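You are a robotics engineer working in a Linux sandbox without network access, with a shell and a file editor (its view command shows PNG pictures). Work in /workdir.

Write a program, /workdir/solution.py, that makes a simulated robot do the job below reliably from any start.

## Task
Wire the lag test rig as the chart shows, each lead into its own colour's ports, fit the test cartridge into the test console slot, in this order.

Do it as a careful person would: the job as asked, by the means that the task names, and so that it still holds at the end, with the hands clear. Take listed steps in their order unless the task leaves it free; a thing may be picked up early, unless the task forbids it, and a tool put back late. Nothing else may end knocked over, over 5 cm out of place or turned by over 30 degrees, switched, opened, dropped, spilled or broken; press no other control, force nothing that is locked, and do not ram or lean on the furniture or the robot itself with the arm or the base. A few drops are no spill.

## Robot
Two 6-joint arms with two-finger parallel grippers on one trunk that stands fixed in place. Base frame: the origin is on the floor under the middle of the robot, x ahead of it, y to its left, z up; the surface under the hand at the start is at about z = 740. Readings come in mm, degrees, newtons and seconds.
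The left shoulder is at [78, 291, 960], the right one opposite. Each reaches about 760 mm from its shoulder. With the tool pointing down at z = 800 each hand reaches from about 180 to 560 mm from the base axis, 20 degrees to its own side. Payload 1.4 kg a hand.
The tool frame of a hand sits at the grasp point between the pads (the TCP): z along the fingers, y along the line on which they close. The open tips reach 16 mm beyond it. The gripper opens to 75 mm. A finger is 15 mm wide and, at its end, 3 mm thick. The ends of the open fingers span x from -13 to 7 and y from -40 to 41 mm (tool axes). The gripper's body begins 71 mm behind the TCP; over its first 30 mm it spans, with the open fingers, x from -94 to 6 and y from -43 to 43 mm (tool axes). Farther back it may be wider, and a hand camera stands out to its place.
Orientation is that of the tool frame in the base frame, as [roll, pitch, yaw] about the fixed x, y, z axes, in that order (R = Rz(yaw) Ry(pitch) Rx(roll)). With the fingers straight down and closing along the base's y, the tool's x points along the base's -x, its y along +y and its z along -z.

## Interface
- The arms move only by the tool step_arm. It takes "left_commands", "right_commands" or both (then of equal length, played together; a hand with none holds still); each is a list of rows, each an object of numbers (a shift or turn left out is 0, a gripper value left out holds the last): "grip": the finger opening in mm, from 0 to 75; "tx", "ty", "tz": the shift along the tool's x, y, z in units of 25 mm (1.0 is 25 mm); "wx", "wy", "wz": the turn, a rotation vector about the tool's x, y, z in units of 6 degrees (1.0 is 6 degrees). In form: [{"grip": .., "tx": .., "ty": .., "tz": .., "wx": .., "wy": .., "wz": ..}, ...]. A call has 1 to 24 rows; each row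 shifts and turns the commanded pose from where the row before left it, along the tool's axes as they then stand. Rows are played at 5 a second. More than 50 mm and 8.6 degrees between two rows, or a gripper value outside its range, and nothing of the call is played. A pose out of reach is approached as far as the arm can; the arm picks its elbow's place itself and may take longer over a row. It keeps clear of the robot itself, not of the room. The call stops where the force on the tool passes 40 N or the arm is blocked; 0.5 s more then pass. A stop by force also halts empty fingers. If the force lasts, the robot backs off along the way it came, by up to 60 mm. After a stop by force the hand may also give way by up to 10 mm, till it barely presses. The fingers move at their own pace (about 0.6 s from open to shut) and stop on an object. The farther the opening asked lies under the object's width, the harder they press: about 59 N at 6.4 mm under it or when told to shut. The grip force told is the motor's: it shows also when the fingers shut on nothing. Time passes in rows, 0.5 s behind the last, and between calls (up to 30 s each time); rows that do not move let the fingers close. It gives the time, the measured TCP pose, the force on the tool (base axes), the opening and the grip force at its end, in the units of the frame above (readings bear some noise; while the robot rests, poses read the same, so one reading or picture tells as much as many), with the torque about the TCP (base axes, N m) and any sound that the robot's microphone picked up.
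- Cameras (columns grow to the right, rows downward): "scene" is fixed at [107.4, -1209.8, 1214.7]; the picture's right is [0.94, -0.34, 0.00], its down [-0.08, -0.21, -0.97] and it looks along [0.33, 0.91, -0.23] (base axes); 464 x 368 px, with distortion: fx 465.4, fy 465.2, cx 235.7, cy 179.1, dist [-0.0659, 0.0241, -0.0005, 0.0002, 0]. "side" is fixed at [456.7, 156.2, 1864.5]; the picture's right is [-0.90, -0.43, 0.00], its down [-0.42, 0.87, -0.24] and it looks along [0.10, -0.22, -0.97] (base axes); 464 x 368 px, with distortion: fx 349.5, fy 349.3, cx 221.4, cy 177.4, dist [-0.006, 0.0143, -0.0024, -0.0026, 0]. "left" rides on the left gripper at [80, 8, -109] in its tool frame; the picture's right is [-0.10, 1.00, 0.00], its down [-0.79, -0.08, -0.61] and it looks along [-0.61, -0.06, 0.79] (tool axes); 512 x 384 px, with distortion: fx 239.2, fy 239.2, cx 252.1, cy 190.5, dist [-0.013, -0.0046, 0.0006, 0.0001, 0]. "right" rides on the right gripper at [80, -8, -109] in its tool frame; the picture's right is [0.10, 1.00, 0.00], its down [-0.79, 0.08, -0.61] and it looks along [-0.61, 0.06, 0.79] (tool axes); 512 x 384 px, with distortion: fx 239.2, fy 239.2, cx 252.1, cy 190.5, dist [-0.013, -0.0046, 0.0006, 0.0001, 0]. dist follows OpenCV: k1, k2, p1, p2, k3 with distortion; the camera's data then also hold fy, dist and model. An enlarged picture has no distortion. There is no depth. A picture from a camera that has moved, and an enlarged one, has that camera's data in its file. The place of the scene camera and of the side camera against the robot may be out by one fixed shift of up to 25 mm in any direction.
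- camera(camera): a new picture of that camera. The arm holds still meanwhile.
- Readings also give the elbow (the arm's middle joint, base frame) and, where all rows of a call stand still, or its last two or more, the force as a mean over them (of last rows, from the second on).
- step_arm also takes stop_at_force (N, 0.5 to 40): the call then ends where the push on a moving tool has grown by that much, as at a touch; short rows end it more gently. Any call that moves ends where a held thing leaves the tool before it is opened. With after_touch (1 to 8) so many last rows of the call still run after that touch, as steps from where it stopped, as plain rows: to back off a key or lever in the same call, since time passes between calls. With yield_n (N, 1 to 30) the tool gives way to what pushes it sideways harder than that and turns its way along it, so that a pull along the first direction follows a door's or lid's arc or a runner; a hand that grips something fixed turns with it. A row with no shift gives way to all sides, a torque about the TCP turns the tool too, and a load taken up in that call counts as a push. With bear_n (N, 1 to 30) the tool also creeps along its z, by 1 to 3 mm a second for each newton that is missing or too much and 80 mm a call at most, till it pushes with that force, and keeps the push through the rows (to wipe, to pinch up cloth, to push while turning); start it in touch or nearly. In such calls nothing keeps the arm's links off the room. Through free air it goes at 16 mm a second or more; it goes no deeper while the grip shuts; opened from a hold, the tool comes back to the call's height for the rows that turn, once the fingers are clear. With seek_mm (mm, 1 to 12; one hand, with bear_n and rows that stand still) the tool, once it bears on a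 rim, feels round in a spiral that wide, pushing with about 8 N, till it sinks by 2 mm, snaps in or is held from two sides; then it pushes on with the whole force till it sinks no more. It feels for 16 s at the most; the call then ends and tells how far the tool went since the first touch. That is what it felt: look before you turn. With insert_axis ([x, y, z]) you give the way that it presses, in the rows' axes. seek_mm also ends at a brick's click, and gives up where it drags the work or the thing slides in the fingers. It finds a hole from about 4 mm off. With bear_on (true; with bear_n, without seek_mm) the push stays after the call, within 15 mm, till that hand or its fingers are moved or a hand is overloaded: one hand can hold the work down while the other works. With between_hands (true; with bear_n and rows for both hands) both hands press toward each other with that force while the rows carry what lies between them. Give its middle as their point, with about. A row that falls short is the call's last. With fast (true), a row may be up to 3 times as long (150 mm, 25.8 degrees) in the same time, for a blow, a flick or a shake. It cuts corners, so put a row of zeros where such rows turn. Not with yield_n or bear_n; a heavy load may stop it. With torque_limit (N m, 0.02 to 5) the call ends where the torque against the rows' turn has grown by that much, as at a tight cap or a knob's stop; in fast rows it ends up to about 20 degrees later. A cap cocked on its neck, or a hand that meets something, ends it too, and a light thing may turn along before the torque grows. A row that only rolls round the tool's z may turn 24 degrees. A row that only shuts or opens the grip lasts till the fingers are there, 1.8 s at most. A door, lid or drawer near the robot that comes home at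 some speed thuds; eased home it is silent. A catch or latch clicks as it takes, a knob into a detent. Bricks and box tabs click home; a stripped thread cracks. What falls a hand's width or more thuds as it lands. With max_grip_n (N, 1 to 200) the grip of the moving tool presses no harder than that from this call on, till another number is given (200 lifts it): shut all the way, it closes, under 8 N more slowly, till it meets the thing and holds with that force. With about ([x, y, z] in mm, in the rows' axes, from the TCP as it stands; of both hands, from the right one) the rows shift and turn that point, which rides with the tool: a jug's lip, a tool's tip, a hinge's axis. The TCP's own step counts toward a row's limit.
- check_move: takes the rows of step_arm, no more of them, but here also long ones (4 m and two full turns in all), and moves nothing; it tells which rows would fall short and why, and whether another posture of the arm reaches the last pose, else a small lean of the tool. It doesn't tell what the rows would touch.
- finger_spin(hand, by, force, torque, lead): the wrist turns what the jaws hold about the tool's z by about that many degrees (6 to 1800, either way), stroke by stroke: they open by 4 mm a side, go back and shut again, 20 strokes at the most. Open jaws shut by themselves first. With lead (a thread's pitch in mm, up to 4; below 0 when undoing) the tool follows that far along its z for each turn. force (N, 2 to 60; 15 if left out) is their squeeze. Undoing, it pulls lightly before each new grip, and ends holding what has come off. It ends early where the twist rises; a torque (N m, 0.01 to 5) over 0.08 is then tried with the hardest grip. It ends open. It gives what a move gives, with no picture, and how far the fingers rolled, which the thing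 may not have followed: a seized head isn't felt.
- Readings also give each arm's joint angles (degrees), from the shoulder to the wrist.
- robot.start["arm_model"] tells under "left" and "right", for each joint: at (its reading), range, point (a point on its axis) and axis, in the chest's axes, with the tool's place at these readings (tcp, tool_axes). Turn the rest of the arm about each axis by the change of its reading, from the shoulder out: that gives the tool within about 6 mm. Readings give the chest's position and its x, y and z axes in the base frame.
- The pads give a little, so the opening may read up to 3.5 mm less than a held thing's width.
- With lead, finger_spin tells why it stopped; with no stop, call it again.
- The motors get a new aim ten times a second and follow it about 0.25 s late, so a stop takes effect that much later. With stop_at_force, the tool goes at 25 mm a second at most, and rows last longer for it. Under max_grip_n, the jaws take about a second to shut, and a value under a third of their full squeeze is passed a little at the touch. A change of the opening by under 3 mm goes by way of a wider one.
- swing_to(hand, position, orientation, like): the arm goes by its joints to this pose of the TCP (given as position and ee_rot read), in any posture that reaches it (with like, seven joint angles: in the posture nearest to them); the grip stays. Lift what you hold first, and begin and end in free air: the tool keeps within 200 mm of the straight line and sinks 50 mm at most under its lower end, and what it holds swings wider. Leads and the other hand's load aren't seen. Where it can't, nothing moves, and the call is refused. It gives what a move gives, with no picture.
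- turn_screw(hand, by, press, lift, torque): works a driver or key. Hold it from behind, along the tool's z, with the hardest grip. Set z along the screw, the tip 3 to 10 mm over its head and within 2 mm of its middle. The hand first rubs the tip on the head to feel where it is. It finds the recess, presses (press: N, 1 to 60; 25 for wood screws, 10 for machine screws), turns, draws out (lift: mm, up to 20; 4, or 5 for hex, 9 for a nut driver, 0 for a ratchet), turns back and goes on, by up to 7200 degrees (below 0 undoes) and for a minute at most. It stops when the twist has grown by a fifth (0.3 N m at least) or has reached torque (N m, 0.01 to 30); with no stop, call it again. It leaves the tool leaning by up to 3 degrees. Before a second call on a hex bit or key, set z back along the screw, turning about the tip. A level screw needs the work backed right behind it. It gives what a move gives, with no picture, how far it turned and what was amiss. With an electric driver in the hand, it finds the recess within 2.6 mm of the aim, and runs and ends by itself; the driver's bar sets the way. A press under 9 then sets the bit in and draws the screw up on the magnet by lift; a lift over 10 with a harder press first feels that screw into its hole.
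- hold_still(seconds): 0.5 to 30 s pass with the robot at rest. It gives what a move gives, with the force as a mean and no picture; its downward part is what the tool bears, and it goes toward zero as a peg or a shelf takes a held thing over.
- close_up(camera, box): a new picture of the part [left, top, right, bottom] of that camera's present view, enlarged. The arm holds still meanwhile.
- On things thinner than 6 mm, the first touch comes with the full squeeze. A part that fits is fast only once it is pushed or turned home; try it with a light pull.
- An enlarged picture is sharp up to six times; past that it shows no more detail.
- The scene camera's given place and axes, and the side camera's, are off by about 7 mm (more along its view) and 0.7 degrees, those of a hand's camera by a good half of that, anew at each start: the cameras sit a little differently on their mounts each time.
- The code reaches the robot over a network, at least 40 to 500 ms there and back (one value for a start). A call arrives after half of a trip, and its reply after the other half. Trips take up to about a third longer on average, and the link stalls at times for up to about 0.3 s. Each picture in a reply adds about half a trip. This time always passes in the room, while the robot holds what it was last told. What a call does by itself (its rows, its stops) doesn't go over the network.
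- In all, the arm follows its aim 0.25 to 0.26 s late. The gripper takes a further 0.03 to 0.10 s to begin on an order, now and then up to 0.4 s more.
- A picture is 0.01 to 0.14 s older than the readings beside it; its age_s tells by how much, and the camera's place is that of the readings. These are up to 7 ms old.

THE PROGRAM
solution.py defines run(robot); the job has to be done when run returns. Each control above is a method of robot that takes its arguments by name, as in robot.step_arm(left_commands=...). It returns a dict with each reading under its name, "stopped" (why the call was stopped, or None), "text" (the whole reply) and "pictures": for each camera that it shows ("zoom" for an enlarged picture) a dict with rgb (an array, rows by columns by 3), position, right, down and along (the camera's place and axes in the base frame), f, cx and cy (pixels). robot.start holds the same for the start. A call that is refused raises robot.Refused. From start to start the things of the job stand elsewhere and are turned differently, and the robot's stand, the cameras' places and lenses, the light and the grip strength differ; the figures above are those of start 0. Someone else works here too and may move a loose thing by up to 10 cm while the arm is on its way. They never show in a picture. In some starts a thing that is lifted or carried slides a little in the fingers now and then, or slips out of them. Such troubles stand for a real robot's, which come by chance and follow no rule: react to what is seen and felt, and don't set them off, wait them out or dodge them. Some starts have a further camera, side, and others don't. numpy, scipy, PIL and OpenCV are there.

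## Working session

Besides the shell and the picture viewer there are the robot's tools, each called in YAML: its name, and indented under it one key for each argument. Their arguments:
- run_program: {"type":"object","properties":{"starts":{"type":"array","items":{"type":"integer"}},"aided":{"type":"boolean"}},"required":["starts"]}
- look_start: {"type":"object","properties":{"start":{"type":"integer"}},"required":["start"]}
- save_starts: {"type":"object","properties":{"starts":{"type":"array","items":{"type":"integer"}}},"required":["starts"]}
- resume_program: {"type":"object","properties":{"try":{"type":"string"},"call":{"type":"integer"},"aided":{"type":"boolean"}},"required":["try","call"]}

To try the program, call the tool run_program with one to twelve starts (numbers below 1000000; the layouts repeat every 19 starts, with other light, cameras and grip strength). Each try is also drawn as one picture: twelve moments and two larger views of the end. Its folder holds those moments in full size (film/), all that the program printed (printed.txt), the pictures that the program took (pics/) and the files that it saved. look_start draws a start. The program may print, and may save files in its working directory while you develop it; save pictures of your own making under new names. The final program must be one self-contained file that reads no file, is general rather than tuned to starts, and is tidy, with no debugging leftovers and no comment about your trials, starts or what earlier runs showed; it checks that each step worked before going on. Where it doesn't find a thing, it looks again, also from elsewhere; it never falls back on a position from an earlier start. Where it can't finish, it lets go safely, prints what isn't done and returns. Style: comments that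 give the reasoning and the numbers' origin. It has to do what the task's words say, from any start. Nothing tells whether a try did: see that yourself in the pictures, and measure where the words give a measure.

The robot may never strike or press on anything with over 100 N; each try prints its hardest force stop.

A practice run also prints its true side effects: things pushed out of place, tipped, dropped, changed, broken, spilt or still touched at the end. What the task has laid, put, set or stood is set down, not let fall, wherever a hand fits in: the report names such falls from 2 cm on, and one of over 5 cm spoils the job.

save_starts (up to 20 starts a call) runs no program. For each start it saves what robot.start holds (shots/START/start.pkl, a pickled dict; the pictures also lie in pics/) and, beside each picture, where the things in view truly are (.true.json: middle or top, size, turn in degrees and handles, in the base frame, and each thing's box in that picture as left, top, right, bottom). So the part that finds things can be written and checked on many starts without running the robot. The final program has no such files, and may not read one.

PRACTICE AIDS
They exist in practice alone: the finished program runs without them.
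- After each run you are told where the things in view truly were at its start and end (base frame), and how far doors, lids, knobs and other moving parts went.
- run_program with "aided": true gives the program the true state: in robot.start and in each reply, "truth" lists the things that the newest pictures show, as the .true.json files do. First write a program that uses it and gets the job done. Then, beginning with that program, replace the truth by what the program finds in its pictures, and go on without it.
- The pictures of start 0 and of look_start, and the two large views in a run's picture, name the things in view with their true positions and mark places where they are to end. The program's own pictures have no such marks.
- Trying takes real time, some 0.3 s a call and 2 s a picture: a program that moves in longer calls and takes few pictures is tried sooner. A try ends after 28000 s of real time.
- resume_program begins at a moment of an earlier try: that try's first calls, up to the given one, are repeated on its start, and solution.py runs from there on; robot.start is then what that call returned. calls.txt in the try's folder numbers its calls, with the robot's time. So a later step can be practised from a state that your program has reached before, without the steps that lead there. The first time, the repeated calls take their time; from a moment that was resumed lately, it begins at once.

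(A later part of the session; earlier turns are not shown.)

View /workdir/tmp/a.png

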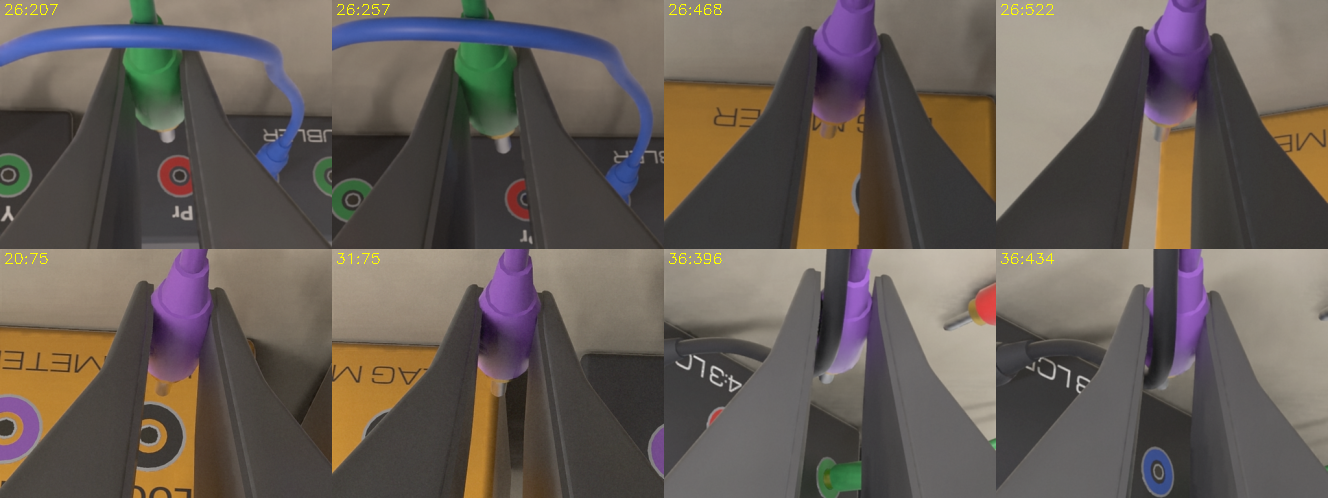

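```bash
cd /workdir && ls && wc -l src/*.py && cat src/a_head.py src/b_arm.py
```

```text
build.py
dev
ed.py
fails.sh
mont.py
pics
pushes.py
runs
seg.sh
shots
solution.py
src
src_v1
start0
tmp
touches.py
   112 src/a_head.py
   300 src/b_arm.py
   111 src/c_picture.py
   243 src/d_rig.py
    92 src/e_edges.py
    90 src/f_plug.py
    54 src/g_cartridge.py
   122 src/h_scene.py
   224 src/m_job.py
   140 src/n_grasp.py
   347 src/p_wire.py
   216 src/r_fit.py
    22 src/z_run.py
  2073 total
"""Wire the lag test rig (seven leads, fourteen plugs), then fit the test cartridge.

The arms' readings are some degrees off, so the program first calibrates both arms on the rig's
own port rings and goes on refining that with every picture of them. Each plug is measured where
it lies, again in the fingers, and is then steered to its hole in enlarged pictures that show pin
and ring together. Lengths are mm, angles degrees, forces N. Sizes of things were measured in
enlarged pictures; where things stand is always found anew.
"""
import collections
import contextlib
import functools
import itertools

import cv2
import numpy as np
from scipy import ndimage
from scipy.spatial import ConvexHull, cKDTree

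X, Y, Z = np.eye(3)

# ---------------------------------------------------------------------------- the things' sizes
# The rig's frame: origin on the bench under the first port, x into the fronts, y to the left.
# The ports in the chart's order, with each one's distance to the right of the first.
PORTS = [("yellow", 0), ("white", 36),
         ("yellow", 135), ("white", 169), ("green", 219), ("blue", 253), ("red", 287),
         ("green", 357), ("blue", 391), ("red", 425), ("black", 487), ("purple", 523),
         ("black", 600), ("purple", 636)]
PORT_HEIGHT = 29.5
# Radii at which a port changes colour: hole, metal rim, casing, coloured ring, grey border.
RING_EDGES = np.array([2.3, 2.9, 4.5, 8.3, 9.1])
# Hues with the bench balanced to BENCH_RGB; white and black are told by brightness.
HUES = {"red": 2, "yellow": 49, "green": 128, "blue": 226, "purple": 274}
COLOURS = list(dict(PORTS))
BENCH_RGB = np.array([0.54, 0.50, 0.43], np.float32)


def ports_of(colour):
    return [index for index, port in enumerate(PORTS) if port[0] == colour]


class Failed(Exception):
    """A step did not work; the message says what was seen or felt."""


# ------------------------------------------------------------------------------------- geometry
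def rot(vector):
    """Rotation matrix of a rotation vector in degrees."""
    return cv2.Rodrigues(np.radians(np.asarray(vector, float)))[0]


def rotvec(matrix):
    """Rotation vector in degrees; cv2 rounds tiny turns to zero, so those are read off directly."""
    sine = (matrix - matrix.T)[[2, 0, 1], [1, 2, 0]] / 2
    small = norm(sine) < 1e-3 and np.trace(matrix) > 0
    return np.degrees(sine if small else cv2.Rodrigues(matrix)[0].ravel())


def norm(v):
    return np.linalg.norm(v, axis=-1)


def unit(v):
    return v / np.maximum(norm(v), 1e-9)[..., None]


def wrap(angle):
    return (angle + 180) % 360 - 180


def ramp(value, zero, one):
    """0 at the first limit, 1 at the second, and level beyond them."""
    return np.clip((value - zero) / (one - zero), 0, 1)


def heading(v):
    return np.degrees(np.arctan2(v[1], v[0]))


def level(yaw):
    """The level unit vector with that heading."""
    return np.array([np.cos(np.radians(yaw)), np.sin(np.radians(yaw)), 0.0])


def orthonormal(matrix):
    u, _, v = np.linalg.svd(matrix)
    return u @ v


def hand_axes(pitch, yaw=0.0, roll=0.0):
    """Tool axes with the fingers raised by pitch from straight down toward the heading yaw."""
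    return rot(yaw * Z) @ rot(roll * X) @ rot(-pitch * Y) @ np.diag([-1.0, 1.0, -1.0])


def putting(point, target, axes):
    """The hand's pose, with these axes, that puts a point of the tool frame on target."""
    return target - axes @ point, axes


def grid(origin, axis_a, values_a, axis_b, values_b):
    """Points of a plane: rows run along axis_a, columns along axis_b."""
    return origin + values_a[:, None, None] * axis_a + values_b[None, :, None] * axis_b


def plan_distance(points, others):
    """Each point's distance, seen from above, from the nearest of the others; 100 at most."""
    return np.minimum(cKDTree(others[:, :2]).query(points[..., :2])[0], 100)


def box_corners(low, high):
    return np.array(list(itertools.product(*zip(low, high))), float)


# --------------------------------------------------------------------------------------- an arm
JOINTS = [0, 1, 3, 4, 5, 6]                     # the third of the seven listed joints is a dummy
# Identified from the gap between commanded and read angles, in free air and pressing on the bench.
STIFFNESS = np.radians([80, 80, 80, 10, 10, 10])            # N m per degree
FRICTION = np.array([0.35, 1.3, 0.9, 0.65, 0.6, 0.6])       # degrees of lag before a joint moves
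DAMPING = np.array([0, 0, 0, 0.15, 0.15, 0.15])             # s by which the wrist trails the rest
# Identified by comparing the readings with camera poses from pictures: behind the motor each
# joint has some play (degrees) and gives elastically (degrees per N m).
PLAY = np.array([0.14, 0, 0, 0, 0.2, 0.05])
GIVE = np.array([0.06, 0.035, 0.02, 0.2, 0.2, 0.5])
# At rest a joint sticks, and then jumps. The smallest steps come from a kick of one row: the step
# is KICK_GAIN times what the kick has over KICK, at least LEAST_STEP, give or take STEP_SCATTER.
KICK = np.array([1.0, 2.4, 1.65, 1.35, 1.15, 1.15])
KICK_GAIN = np.array([0.6, 0.5, 0.75, 0.52, 0.53, 0.55])
LEAST_STEP = np.array([0.1, 0.18, 0.3, 0.2, 0.17, 0.2])
STEP_SCATTER = np.array([0.12, 0.15, 0.25, 0.12, 0.12, 0.2])
MOST_BIAS = np.array([1.0, 1.5, 2, 4, 4, 1])                # degrees; about 4 N at the fingers
ROW_TIME = 0.2
# A finger as convex pieces, by their corners: tool x, distance out from the pad's face, tool z.
# First the pad and the rounded tip behind it, which are exact; then the rest, which is generous.
FINGER = [[(5.2, 0, 13.8), (-5.7, 0, 13.8), (-27.1, 0, -10.8), (5.2, 1, 13.8), (5.2, 4, -20.8)],
          [(5.2, 1.65, 14.75), (5.2, 2.35, 14.65), (5.2, 3.1, 13.6), (5.2, 9.3, -20.8),
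           (5.2, 1, 13.8), (5.2, 1, -20.8)],
          [(6, 0, -20), (6, 9.3, -20), (-27, 0, -10), (-27, 8, -10), (6, 0, -71), (6, 25, -52),
           (6, 25, -71), (-94, 0, -52), (-94, 25, -52), (-94, 25, -71)]]


def finger_pieces(gap, pieces=FINGER):
    """Corner points (tool frame) of the convex pieces of both fingers at that opening."""
    return [(np.array(piece) + gap / 2 * Y) * [1, side, 1] for side in (-1, 1) for piece in pieces]


def hand_clearance(points, gap):
    """How far each point (tool frame) lies outside the fingers, the gripper and its camera."""
    solids = finger_pieces(gap, [FINGER[0] + FINGER[1] + [(-27.1, 6, -10.8), (-5.7, 3, 13.8)], FINGER[2]])
    solids += [box_corners((-94, -48, -101), (6, 48, -68)), box_corners((-90, -40, -190), (35, 40, -101)),
               box_corners((64, -24, -125), (96, 24, -93))]
    planes = [ConvexHull(solid).equations for solid in solids]
    return np.min([(points @ faces[:, :3].T + faces[:, 3]).max(1) for faces in planes], 0)


class Arm:
    """Kinematics and joint-space control of one arm. Poses are true ones unless called read."""

    def __init__(self, robot, side):
        self.robot, self.side, self.sign = robot, side, 1 if side == "left" else -1
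        model = robot.start["arm_model"][side]
        chest = np.round(robot.start["chest position"])
        self.zero = np.array(model["at"])[JOINTS]
        self.points = np.array(model["point"])[JOINTS] + chest
        self.axes = unit(np.array(model["axis"])[JOINTS])
        self.tcp = np.array(model["tcp"]) + chest
        self.tool = orthonormal(np.array(model["tool_axes"]).T)
        self.low, self.high = (np.array(model["range"])[JOINTS] + [2, -2]).T
        self.low[2] = 18.0                      # the elbow is straight at 14 and is stopped at 16
        first = robot.start["pictures"][side]
        self.mount = self.tool.T @ (first["position"] - self.tcp)
        self.mount_axes = self.tool.T @ camera_axes(first)
        # Calibrated errors: joint zeros (6), camera shift (3), camera turn (3), and the error of
        # the TCP in the start pose (3), which is only some mm however wrong the joint zeros are.
        self.errors = np.zeros(15)
        self.start_levers = self.jacobian(self.zero)[:3]
        self.lag = np.array([-FRICTION, FRICTION])          # when last moving down, and up
        self.bias = np.zeros(6)                 # the lead that a steady load needs, such as a cable's
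        self.kick = np.array([KICK, KICK])
        self.command = (self.tcp.copy(), self.tool.copy())
        self.q = self.q_command = self.zero.copy()
        self.way = np.zeros(6)                  # from -1 to 1: on which side the play is taken up
        self.heard, self.in_step, self.squeezing = "", True, False
        self.take(robot.start)

    def forward(self, q):
        """TCP, tool axes, and each joint's axis and a point on it, at the joint angles q."""
        turn, shift, axes, points = np.eye(3), np.zeros(3), [], []
        for axis, point, angle in zip(self.axes, self.points, q - self.zero):
            axes.append(turn @ axis)
            points.append(turn @ point + shift)
            step = rot(axis * angle)
            shift, turn = shift + turn @ (point - step @ point), turn @ step
        return turn @ self.tcp + shift, turn @ self.tool, np.array(axes), np.array(points)

    def jacobian(self, q, point=np.zeros(3)):
        """Shift of a tool point (mm) and turn of the tool (degrees) per degree of each joint."""
        p, r, axes, points = self.forward(q)
        return np.vstack([np.radians(np.cross(axes, p + r @ point - points)).T, axes.T])

    def inverse(self, p, r, q):
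        """Joint angles near q for that pose, or None if it is out of reach."""
        for _ in range(40):
            now, axes = self.forward(q)[:2]
            miss = np.r_[p - now, rotvec(r @ axes.T)]
            if abs(miss).max() < 0.01:
                return q
            j = self.jacobian(q)
            step = np.linalg.solve(j.T @ j + 1e-4 * np.eye(6), j.T @ miss)
            q = np.clip(q + step / max(1, abs(step).max() / 20), self.low - 3, self.high + 6)
        return None

    def weight_torque(self, q):
        """What the motors need to carry the arm; rough link masses (kg) are good enough."""
        p, r, axes, at = self.forward(q)
        masses = [(1.5, (at[1] + at[2]) / 2), (1.0, (at[2] + at[3]) / 2), (0.45, at[4]),
                  (0.4, at[5]), (0.7, p + r @ [-40, 0, -80])]
        torque = np.zeros(6)
        for n, (mass, centre) in enumerate(masses, 2):
            torque[:n] += (np.cross(centre - at[:n], mass * 9.81e-3 * Z) * axes[:n]).sum(1)
        return torque

    def misreading(self, torque):
        """True minus read joint angles under those motor torques."""
        return self.errors[:6] - PLAY * np.tanh(torque / 0.2) - GIVE * torque

    @property
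    def base_shift(self):
        return self.errors[12:] - self.start_levers @ self.errors[:6]

    @property
    def at_rest(self):
        """The command under which the arm stays where it is and presses on nothing."""
        return self.q + self.bias

    def motor_torque(self, q):
        lead = self.q_command - q
        pressing = lead - np.clip(lead, -1.3 * FRICTION, 1.3 * FRICTION)
        return self.weight_torque(q) + STIFFNESS * (FRICTION * self.way + pressing)

    def pose(self, loaded=True):
        torque = self.motor_torque(self.q) if loaded else self.weight_torque(self.q)
        p, r = self.forward(self.q + self.misreading(torque))[:2]
        return p + self.base_shift, r

    def where(self, point):
        p, r = self.pose()
        return p + r @ point

    def reaches(self, p, r, leeway=0):
        """Whether the elbow is still well bent in that pose. Near the stretch the hand strays from
        its readings by a centimetre, the sooner the more the wrist misreads."""
        q = self.angles_for(p, r, np.array([0, 30, 95, 40, 90, 0.0]))
        return q is not None and q[2] + leeway > 38 + 2.2 * abs(self.errors[3])

    def angles_for(self, p, r, near=None):
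        """The readings at which the hand truly has that pose, or None if out of reach."""
        q = self.inverse(p - self.base_shift, r, self.q if near is None else near)
        if q is None:
            return None
        q = q - self.misreading(self.weight_torque(q))
        return q if np.all((q > self.low) & (q < self.high)) else None

    def take(self, reply):
        self.reply = reply
        # The angles are rounded to 0.1 degrees, which is 0.9 mm at the hand; its position is finer.
        q = np.array(reply[self.side + "_joint angles"])[JOINTS]
        levers = self.jacobian(q)[:3]
        miss = reply[self.side + "_position"] - self.forward(q)[0]
        q = q + levers.T @ np.linalg.solve(levers @ levers.T + 20 * np.eye(3), miss)
        moved, lead = (q - self.q) * (abs(q - self.q) > 0.06), self.q_command - q
        driven = abs(lead) > np.where(moved, 0.6, 1.5) * FRICTION
        self.q, self.way = q, np.where(driven, np.sign(lead), np.clip(self.way + moved / 0.12, -1, 1))
        self.heard += str(reply.get("heard", ""))
        self.gap = reply[self.side + "_finger_gap"]
        self.force = np.array(reply[self.side + "_wrist_force"])

    def play(self, commands, grip=None, rest=2):
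        """Command these joint angles, one a row, then let the slow wrist come to rest."""
        rows, (p, r) = [], self.command
        for q in commands:
            goal, axes = self.forward(np.clip(q, self.low - 1, self.high + 1))[:2]
            shift, turn = goal - p, rotvec(r.T @ axes)
            parts = int(max(norm(shift) / 48, norm(turn) / 8.3)) + 1    # a row's limits
            for _ in range(parts):
                values = np.r_[r.T @ shift / 25, turn / 6] / parts
                rows.append(dict(zip(("tx", "ty", "tz", "wx", "wy", "wz"), map(float, values))))
                r = r @ rot(turn / parts)
            p, self.q_command = goal, np.clip(q, self.low - 1, self.high + 1)
        rows += [{"tx": 0.0} for _ in range(rest)]
        if grip is not None:
            rows[0]["grip"], self.squeezing = float(grip), grip == 0
        self.command = (p, r)
        for first in range(0, len(rows), 24):
            self.take(self.robot.step_arm(**{self.side + "_commands": rows[first:first + 24]}))
            # A stop or a pose out of reach changes the robot's commanded pose by an unknown amount.
            self.in_step &= not self.reply["stopped"] and "out of reach" not in self.reply["text"]
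            if self.reply["stopped"] or "out of reach" in self.reply["text"]: log("STOP", [l for l in self.reply["text"].split("\n") if not l.startswith(("left_", "right_", "chest"))])  # DEV
            if self.reply["stopped"]:
                self.q_command, self.command, self.bias = self.q, self.forward(self.q)[:2], np.zeros(6)
                raise Failed(f"{self.side} arm: {self.reply['stopped']}")

    def get_in_step(self):
        """In free air, find the commanded pose again: going to and fro, friction cancels out."""
        step, lags = np.where(self.q - self.low > self.high - self.q, -1.0, 1.0), []
        step[1] = -1.0                          # the shoulder goes up first
        start = self.q_command
        for sizes in ((2, 4, 5), (3, 1, 0)):
            self.play([start + size * step for size in sizes], rest=3)
            lags.append(self.q_command - self.q)
        self.q_command, self.bias = start - np.mean(lags, 0), np.zeros(6)
        log("resync", self.q_command - start)  # DEV
        self.command, self.in_step = self.forward(self.q_command)[:2], True

    def grip(self, opening):
        self.play([], grip=opening, rest=2)

    def pressing(self, point, force, ahead=0.0, eagerness=0.7):
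        """The command under which a tool point presses with that force and is about to follow it.

        The wrist is eight times softer than the arm, so a command straight ahead would press askew.
        """
        levers = self.jacobian(self.q, point)
        rates = np.linalg.solve(levers.T @ levers + 0.01 * np.eye(6), levers[:3].T @ unit(force))
        friction = np.where(rates > 0, self.lag[1], self.lag[0]) * ramp(abs(rates), 0, 0.02)
        load = np.degrees(levers[:3].T @ force) / 1000 / STIFFNESS
        return self.at_rest + ahead * rates + eagerness * friction * [1, 1, 1, 0, 0, 0] + load

    def ease_to(self, command, then=(), rest=1):
        """Change the command by at most 2.5 degrees a row, so that the force changes gently."""
        count = int(abs(command - self.q_command).max() / 2.5) + 2
        self.play(list(np.linspace(self.q_command, command, count)[1:]) + list(then), rest=rest)

    def follow(self, path, grip=None, rest=2):
        """Move the joints along path, leading each by its friction in the way that it goes."""
        commands, before = [], self.q
        lead = np.clip(self.q_command - self.at_rest, *self.lag)
        for q in path:
            step = q - before
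            wanted = np.where(step > 0, self.lag[1], self.lag[0])
            lead = np.where(abs(step) > 0.02, wanted, 0.8 * lead)
            commands.append(q + self.bias + lead + DAMPING * step / ROW_TIME)
            before = q
        start = self.q
        self.play(commands + [path[-1] + self.bias + lead], grip, rest - 1)
        # What is left of the lead beyond friction is borne by a load.
        lead, slack = self.q_command - self.q, FRICTION + DAMPING * abs(step)
        self.bias = np.clip(np.clip(self.bias * [0.8, 0.8, 0.8, 0.3, 0.3, 0.3], lead - slack, lead + slack),
                            -MOST_BIAS, MOST_BIAS)
        # A joint that has just slid to rest in free air shows its present friction.
        slid = ((self.q - start) * np.sign(step) > 0.15) & (abs(step) > 0.02)
        seen = np.clip((lead - self.bias) * np.sign(step), 0.3 * FRICTION, 1.5 * FRICTION)
        for joint in np.flatnonzero(slid):
            way = int(step[joint] > 0)
            self.lag[way, joint] += 0.5 * (seen[joint] * np.sign(step[joint]) - self.lag[way, joint])

    def move(self, *poses, grip=None, step=30.0, rest=2):
        """Go through the poses (position, axes) in straight lines, by step mm a row."""
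        (p, r), q, path = self.pose(loaded=False), self.q, []
        for goal, axes in poses:
            turn = rotvec(axes @ r.T)
            parts = int(max(norm(goal - p) / step, norm(turn) / 6)) + 1
            for share in np.arange(1, parts + 1) / parts:
                found = self.angles_for(p + share * (goal - p), rot(share * turn) @ r, q)
                if found is not None:
                    q = found
                    path.append(q)
                elif share == 1 and goal is poses[-1][0]:
                    raise Failed(f"the {self.side} hand cannot reach {np.round(goal)}")
            p, r = goal, axes
        self.follow(path, grip, rest)

    def shift(self, *offsets, **options):
        """Go to these offsets from here. Straight up or down, no sideways joint stirs."""
        p, r = self.pose(loaded=False)
        self.move(*((p + offset, r) for offset in offsets), **options)

    def nudge(self, step):
        """A small step of the joints: by kicks if it is tiny, learning how hard they must be."""
        start, way = self.q, (step > 0).astype(int)
        if abs(step).max() > 1.5:
            return self.follow([start + step / 2, start + step])
        kick = np.sign(step) * (self.kick[way, range(6)] + abs(step) / KICK_GAIN)
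        self.play([self.at_rest + kick, self.at_rest + step], rest=0)
        short = step - (self.q - start)
        # A shortfall well over the scatter means a load; the rest is put down to the kick.
        load = short - np.clip(short, -2 * STEP_SCATTER, 2 * STEP_SCATTER)
        self.bias = np.clip(self.bias + load, -MOST_BIAS, MOST_BIAS)
        short = (short - load) * np.sign(step)
        self.kick[way, range(6)] = np.clip(self.kick[way, range(6)] + 0.6 * short / KICK_GAIN,
                                           0.6 * KICK, 1.7 * KICK)
        log("   nudge", step, self.q - start, self.bias, lvl=2)  # DEV

    def settle(self, point, target, axes, tolerance, weights, tries, per_degree=0.25):
        """Nudge till the readings put a tool point on target; weights say which misses matter.

        Every joint that moves adds scatter, so the set of joints that promises most is used.
        """
        for left in range(tries, -1, -1):
            p, r = self.pose()
            miss = np.r_[weights @ (target - p - r @ point), per_degree * rotvec(axes @ r.T)]
            log("  settle", miss[:3], miss[3:] / per_degree, lvl=2)  # DEV
            if norm(miss[:3]) < tolerance and norm(miss[3:]) < 0.6 or not left:
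                return norm(miss[:3])
            levers = self.jacobian(self.q, point)
            levers, options = np.vstack([weights @ levers[:3], per_degree * levers[3:]]), []
            for used in np.array(list(itertools.product((0, 1), repeat=6)))[1:]:
                step = np.linalg.lstsq(levers * used, miss, rcond=1e-6)[0]
                step = used * np.sign(step) * np.maximum(abs(step), LEAST_STEP)
                scatter = levers * (used * STEP_SCATTER + 0.1 * abs(step))
                options.append((norm(miss - levers @ step) ** 2 + (scatter ** 2).sum(), list(step)))
            self.nudge(np.array(min(options)[1]))
```

```bash
cd /workdir && cat src/m_job.py
```

```text
# ------------------------------------------------------------------ getting about at the bench
class Workplace:
    """Both arms, what is known of the things on the bench, and safe ways to move and look."""

    def __init__(self, robot):
        self.robot = robot
        self.left, self.right = Arm(robot, "left"), Arm(robot, "right")
        self.rig = Rig([self.left, self.right])
        self.plugged = {}                       # by port: how deep a plug's pin is in it
        self.cartridge = None                   # position and heading, where it last stood
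        self.working = self.left                # the one arm that is not parked
        for arm in self.rig.arms:
            self.rig.learn_bench_colour(Picture(robot.start["pictures"][arm.side], arm))

    def look(self, arm):
        return Picture(self.robot.camera(camera=arm.side)["pictures"][arm.side], arm)

    def preview(self, arm):
        """The geometry of the picture that the hand's camera would give now."""
        p, r = arm.forward(arm.q)[:2]
        right, down, along = (r @ arm.mount_axes).T
        return Picture(dict(self.robot.start["pictures"][arm.side], position=p + r @ arm.mount,
                            right=right, down=down, along=along), arm)

    def zoom(self, arm, point, times):
        view = self.preview(arm)
        half = view.size / times / 2
        middle = np.clip(view.project(point), half, view.size - half)
        box = [int(round(v)) for v in np.r_[middle - half, middle + half]]
        return Picture(self.robot.close_up(camera=arm.side, box=box)["pictures"]["zoom"], arm)

    def park(self, arm):
        """Up, then straight ahead of its own shoulder: clear of the other arm and of the shelves."""
        p, r = arm.pose()
        arm.move((np.array([min(p[0], 440), p[1], max(p[2], 900)]), r),
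                 (np.array([280, arm.points[0][1] - 15 * arm.sign, 980]), hand_axes(5)), step=45)

    def use(self, arm):
        if self.working is not arm:
            self.park(self.working)
            self.working = arm

    def travel(self, arm, pose, grip=None):
        """To the pose by way of a height at which the fingertips pass over cartridge and casings."""
        self.use(arm)
        if not arm.in_step:
            self.park(arm)
            arm.get_in_step()
        over = [(np.r_[p[:2], max(p[2], self.rig.bench + 105)], r) for p, r in (arm.pose(), pose)]
        low = pose[0][2] < self.rig.bench + 105
        arm.move(*over, grip=grip, step=40, rest=1 if low else 3)
        if low:
            arm.move(pose, step=16, rest=3)

    def let_go(self, arm):
        p, r = arm.pose()
        if self.rig.local(p)[0] < 15:
            arm.grip(min(arm.gap + 10, 75))
            arm.shift([-6, 0, 30], [-16, 0, 70], step=20, rest=1)
        else:                                   # over the slot the hand can rise only by leaning more
            arm.grip(50)
            arm.move((p + 45 * Z, rot(-6 * Y) @ r), (p + [-70, 0, 60], rot(-6 * Y) @ r), step=12)

    def has_cartridge(self, arm):
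        return arm.squeezing and THICKNESS - 3 < arm.gap < THICKNESS + 2

    def draw_back(self):
        """Stop pressing, set down a plug unless it sticks in a port, and rise. The cartridge is kept."""
        arm = self.working
        arm.ease_to(arm.at_rest)
        at = self.rig.local(arm.where(PADS))
        if self.has_cartridge(arm):
            arm.shift([-4, 0, np.clip(150 - at[2], 0, 20)], step=8)
        elif at[2] < 90 or at[0] > 15 or arm.squeezing:
            if arm.squeezing and arm.gap > 0.8 and at[0] < 4 - HOLD_AT:
                back = -max(0, at[0] + 80) * X
                arm.shift(back, back + (PLUG_RADIUS + 2 - at[2]) * Z, step=10)
            self.let_go(arm)

    def attempt(self, step, *arguments, tries=1):
        """Do a step, drawing back whenever it fails; returns whether it worked."""
        for _ in range(tries):
            try:
                step(*arguments)
                return True
            except Failed as trouble:
                print(f"{step.__name__}: {trouble}")
                log("FAILED", step.__name__, trouble)  # DEV
            for _ in range(2):
                with contextlib.suppress(Failed):
                    self.draw_back()
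                    break
        return False

    def plugged_line(self, index):
        return self.rig.port(index) - np.arange(4.0, 54 - self.plugged[index], 1.5)[:, None] * self.rig.axes[:, 0]

    def home_pose(self, index, hold, depth=PIN_LENGTH):
        tip, axes = in_hand(hold)
        return putting(tip, self.rig.port(index) + depth * self.rig.axes[:, 0], self.rig.axes @ axes.T)

    def serves(self, arm, index, hold=np.zeros(5)):
        """Whether the arm reaches the port with 12 mm to spare, which it needs for pressing."""
        own_side = arm.sign * self.rig.port(index)[1] > 0
        return arm.reaches(*self.home_pose(index, hold, PIN_LENGTH + 12), leeway=12 * own_side)

    def room(self, p, r, gap):
        """The hand's distance, in that pose, from the rig, the wired plugs and the cartridge."""
        rig = self.rig
        along = rig.local(p)[1] + np.arange(-140.0, 140, 2)
        screen = grid(58 * X, Y, np.arange(-560.0, -320, 20), Z, np.arange(70.0, 241, 10))
        things = [(rig.world(grid(0 * X, Y, along[(along > -680) & (along < 46)], Z, np.array([2, 28, 54.0]))), 0),
                  (rig.world(screen), 0)]
        things += [(self.plugged_line(index), 5) for index in self.plugged]
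        if self.cartridge is not None:
            origin, axes = standing(None, self.cartridge)
            things.append((grid(origin, axes[:, 0], np.linspace(-37, 37, 12), Z, np.linspace(8, 58, 8)), 12))
        points = [points.reshape(-1, 3) for points, _ in things]
        radii = np.repeat([radius for _, radius in things], list(map(len, points)))
        return (hand_clearance((np.vstack(points) - p) @ r, gap) - radii).min()

    def face(self, arm, point, distance, yaw=0.0, tilt=18, aside=0.0):
        """Bring the camera that far from a point, as steeply over it as it gets; returns the tilt, or None.

        The point is kept 17 degrees off the tool's z, in the part of the view above the fingertips.
        What lies beyond it shows between the wide open fingers, or from aside past the shut ones.
        """
        for tilt in range(tilt, 65, 4):
            axes = hand_axes(tilt - 17, yaw)
            pose = putting(arm.mount + distance * rot(-17 * Y) @ Z, point + aside * Y, axes)
            if arm.reaches(*pose) and self.room(*pose, 75) > 10:
                self.travel(arm, pose, grip=75 if abs(aside) < 50 else 4)
                return tilt
        return None

    def look_around(self, point):
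        """A scene from three places: steeply, then more aslant from either side."""
        arm = self.nearer(point)
        tilt = self.face(arm, point - 20 * X, 270) or 32
        pictures = [self.zoom(arm, point, 1.8)]
        left = np.clip(20 - self.rig.local(point)[1], 0, 100)       # the shelves stand past the console
        for aside in (left, left - 200)[::-arm.sign]:
            self.face(arm, point - 20 * X, 270, tilt=min(tilt + 14, 46), aside=aside)
            pictures.append(self.zoom(arm, point, 1.8))
        return Scene(self, point, pictures)

    def nearer(self, point):
        """The arm on that side; about the middle, the one that is at work anyway."""
        return self.left if point[1] + 30 * self.working.sign > 0 else self.right

    def middle(self, arm):
        """The middle, along the rig, of the seven ports on that arm's side."""
        return -320 + 177 * arm.sign

    def survey(self, arm):
        """Calibrate the arm by looking at the rings in various postures."""
        rig = self.rig
        self.use(arm)
        for x, y, z in [(380, 170, 880), (400, 70, 870), (350, 220, 890), (440, 140, 880)]:
            arm.move((np.array([x, 20 + arm.sign * y, z], float), hand_axes(32)), grip=4, step=45, rest=3)
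            picture = self.look(arm)
            seen = rig.sight(picture, search=True)
            log("first", arm.side, seen, rig.pose)  # DEV
            if len(seen) >= 5:
                break
        else:
            raise Failed(f"the {arm.side} camera does not find the rig's ports")
        # Before the fronts, outward from the middle, above the bench, pitch, heading outward.
        for x, y, z, pitch, yaw in [(120, -100, 130, 20, 25), (90, -160, 100, 30, -10),
                                    (190, -40, 200, 15, 0), (90, 60, 120, 22, 10),
                                    (110, 110, 130, 32, -30), (170, 50, 120, 25, -55)]:
            arm.move((rig.world([-x, self.middle(arm) + arm.sign * y, z]),
                      hand_axes(pitch, arm.sign * yaw)), step=45, rest=3)
            seen = rig.sight(self.look(arm), search=True)
            log("survey", arm.side, seen, rig.pose)  # DEV
        self.see_fingers(arm)

    def see_fingers(self, arm):
        """Fix the camera's place on the hand by the fingertips, seen against the bench."""
        def place(picture, values):
            return picture.from_tool(values[:3]), picture.tool @ rot(values[3] * Z)

        def edges(picture, origin, axes):
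            pieces = [origin + piece @ axes.T for piece in finger_pieces(picture.gap, FINGER[:2])]
            points, normals, parts = outline(picture, pieces, 3.0)
            near_tip = (points - origin) @ axes[:, 2] > -9
            return points[near_tip], normals[near_tip], parts[near_tip]

        for y in (0, -60, 60):
            arm.move((self.rig.world([-190, self.middle(arm) + y, 150]), hand_axes(5)), grip=44, step=45, rest=4)
            picture = self.zoom(arm, self.preview(arm).from_tool(5 * Z), 5)
            view = [(picture, np.ones(picture.rgb.shape[:2], np.float32))]
            fit = max((Fit(view, place, edges, [x, y, 0, 0], [3, 3, 3, 1], 2)
                       for x in (-3, 0, 3) for y in (-2, 0, 2)), key=Fit.share)
            log("fingers", fit.values, fit.share())  # DEV
            if fit.share() > 0.7:
                origin, axes = place(picture, fit.values)
                corners = box_corners((5, -22, -10), (5, 22, 14))[:4]
                self.rig.add(picture, corners, picture.project(origin + corners @ axes.T), 1.0, True)
                log("errors", arm.errors, self.rig.pose)  # DEV
                return
        raise Failed(f"the {arm.side} camera does not make out the fingers")

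    def spot_cartridge(self, picture):
        """Note where the cartridge stands, if the picture shows its label."""
        rough = find_label(picture, self.rig.balanced(picture), self.rig.bench)
        if rough is None:
            return False
        fit = Fit([(picture, picture.clear(2))], standing, cartridge_outline, rough, [4, 4, 0.5, 6], 4)
        log("cartridge", self.rig.local(fit.values[:3]), fit.values[3], fit.share(0), fit.share(1))  # DEV
        if fit.share() > 0.5:
            self.cartridge = fit.values
        return fit.share() > 0.5

    def find_cartridge(self):
        """Look where it last stood, or else before the console; then from other sides and all round."""
        middle = [-150, 20, 0] if self.cartridge is None else self.rig.local(self.cartridge[:3])
        for x, y, yaw in [(0, 0, 70), (0, 0, 0), (0, -20, -50), (-100, -20, 45), (0, -130, -60), (90, -30, 30)]:
            point = self.rig.world(np.clip(middle + np.array([x, y, 45]), [-280, -600, 45], [-80, 50, 45]))
            if self.face(self.left, point, 270, yaw, 30) and self.spot_cartridge(self.zoom(self.left, point, 1.7)):
                return
        raise Failed("the cartridge is not to be seen")
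```

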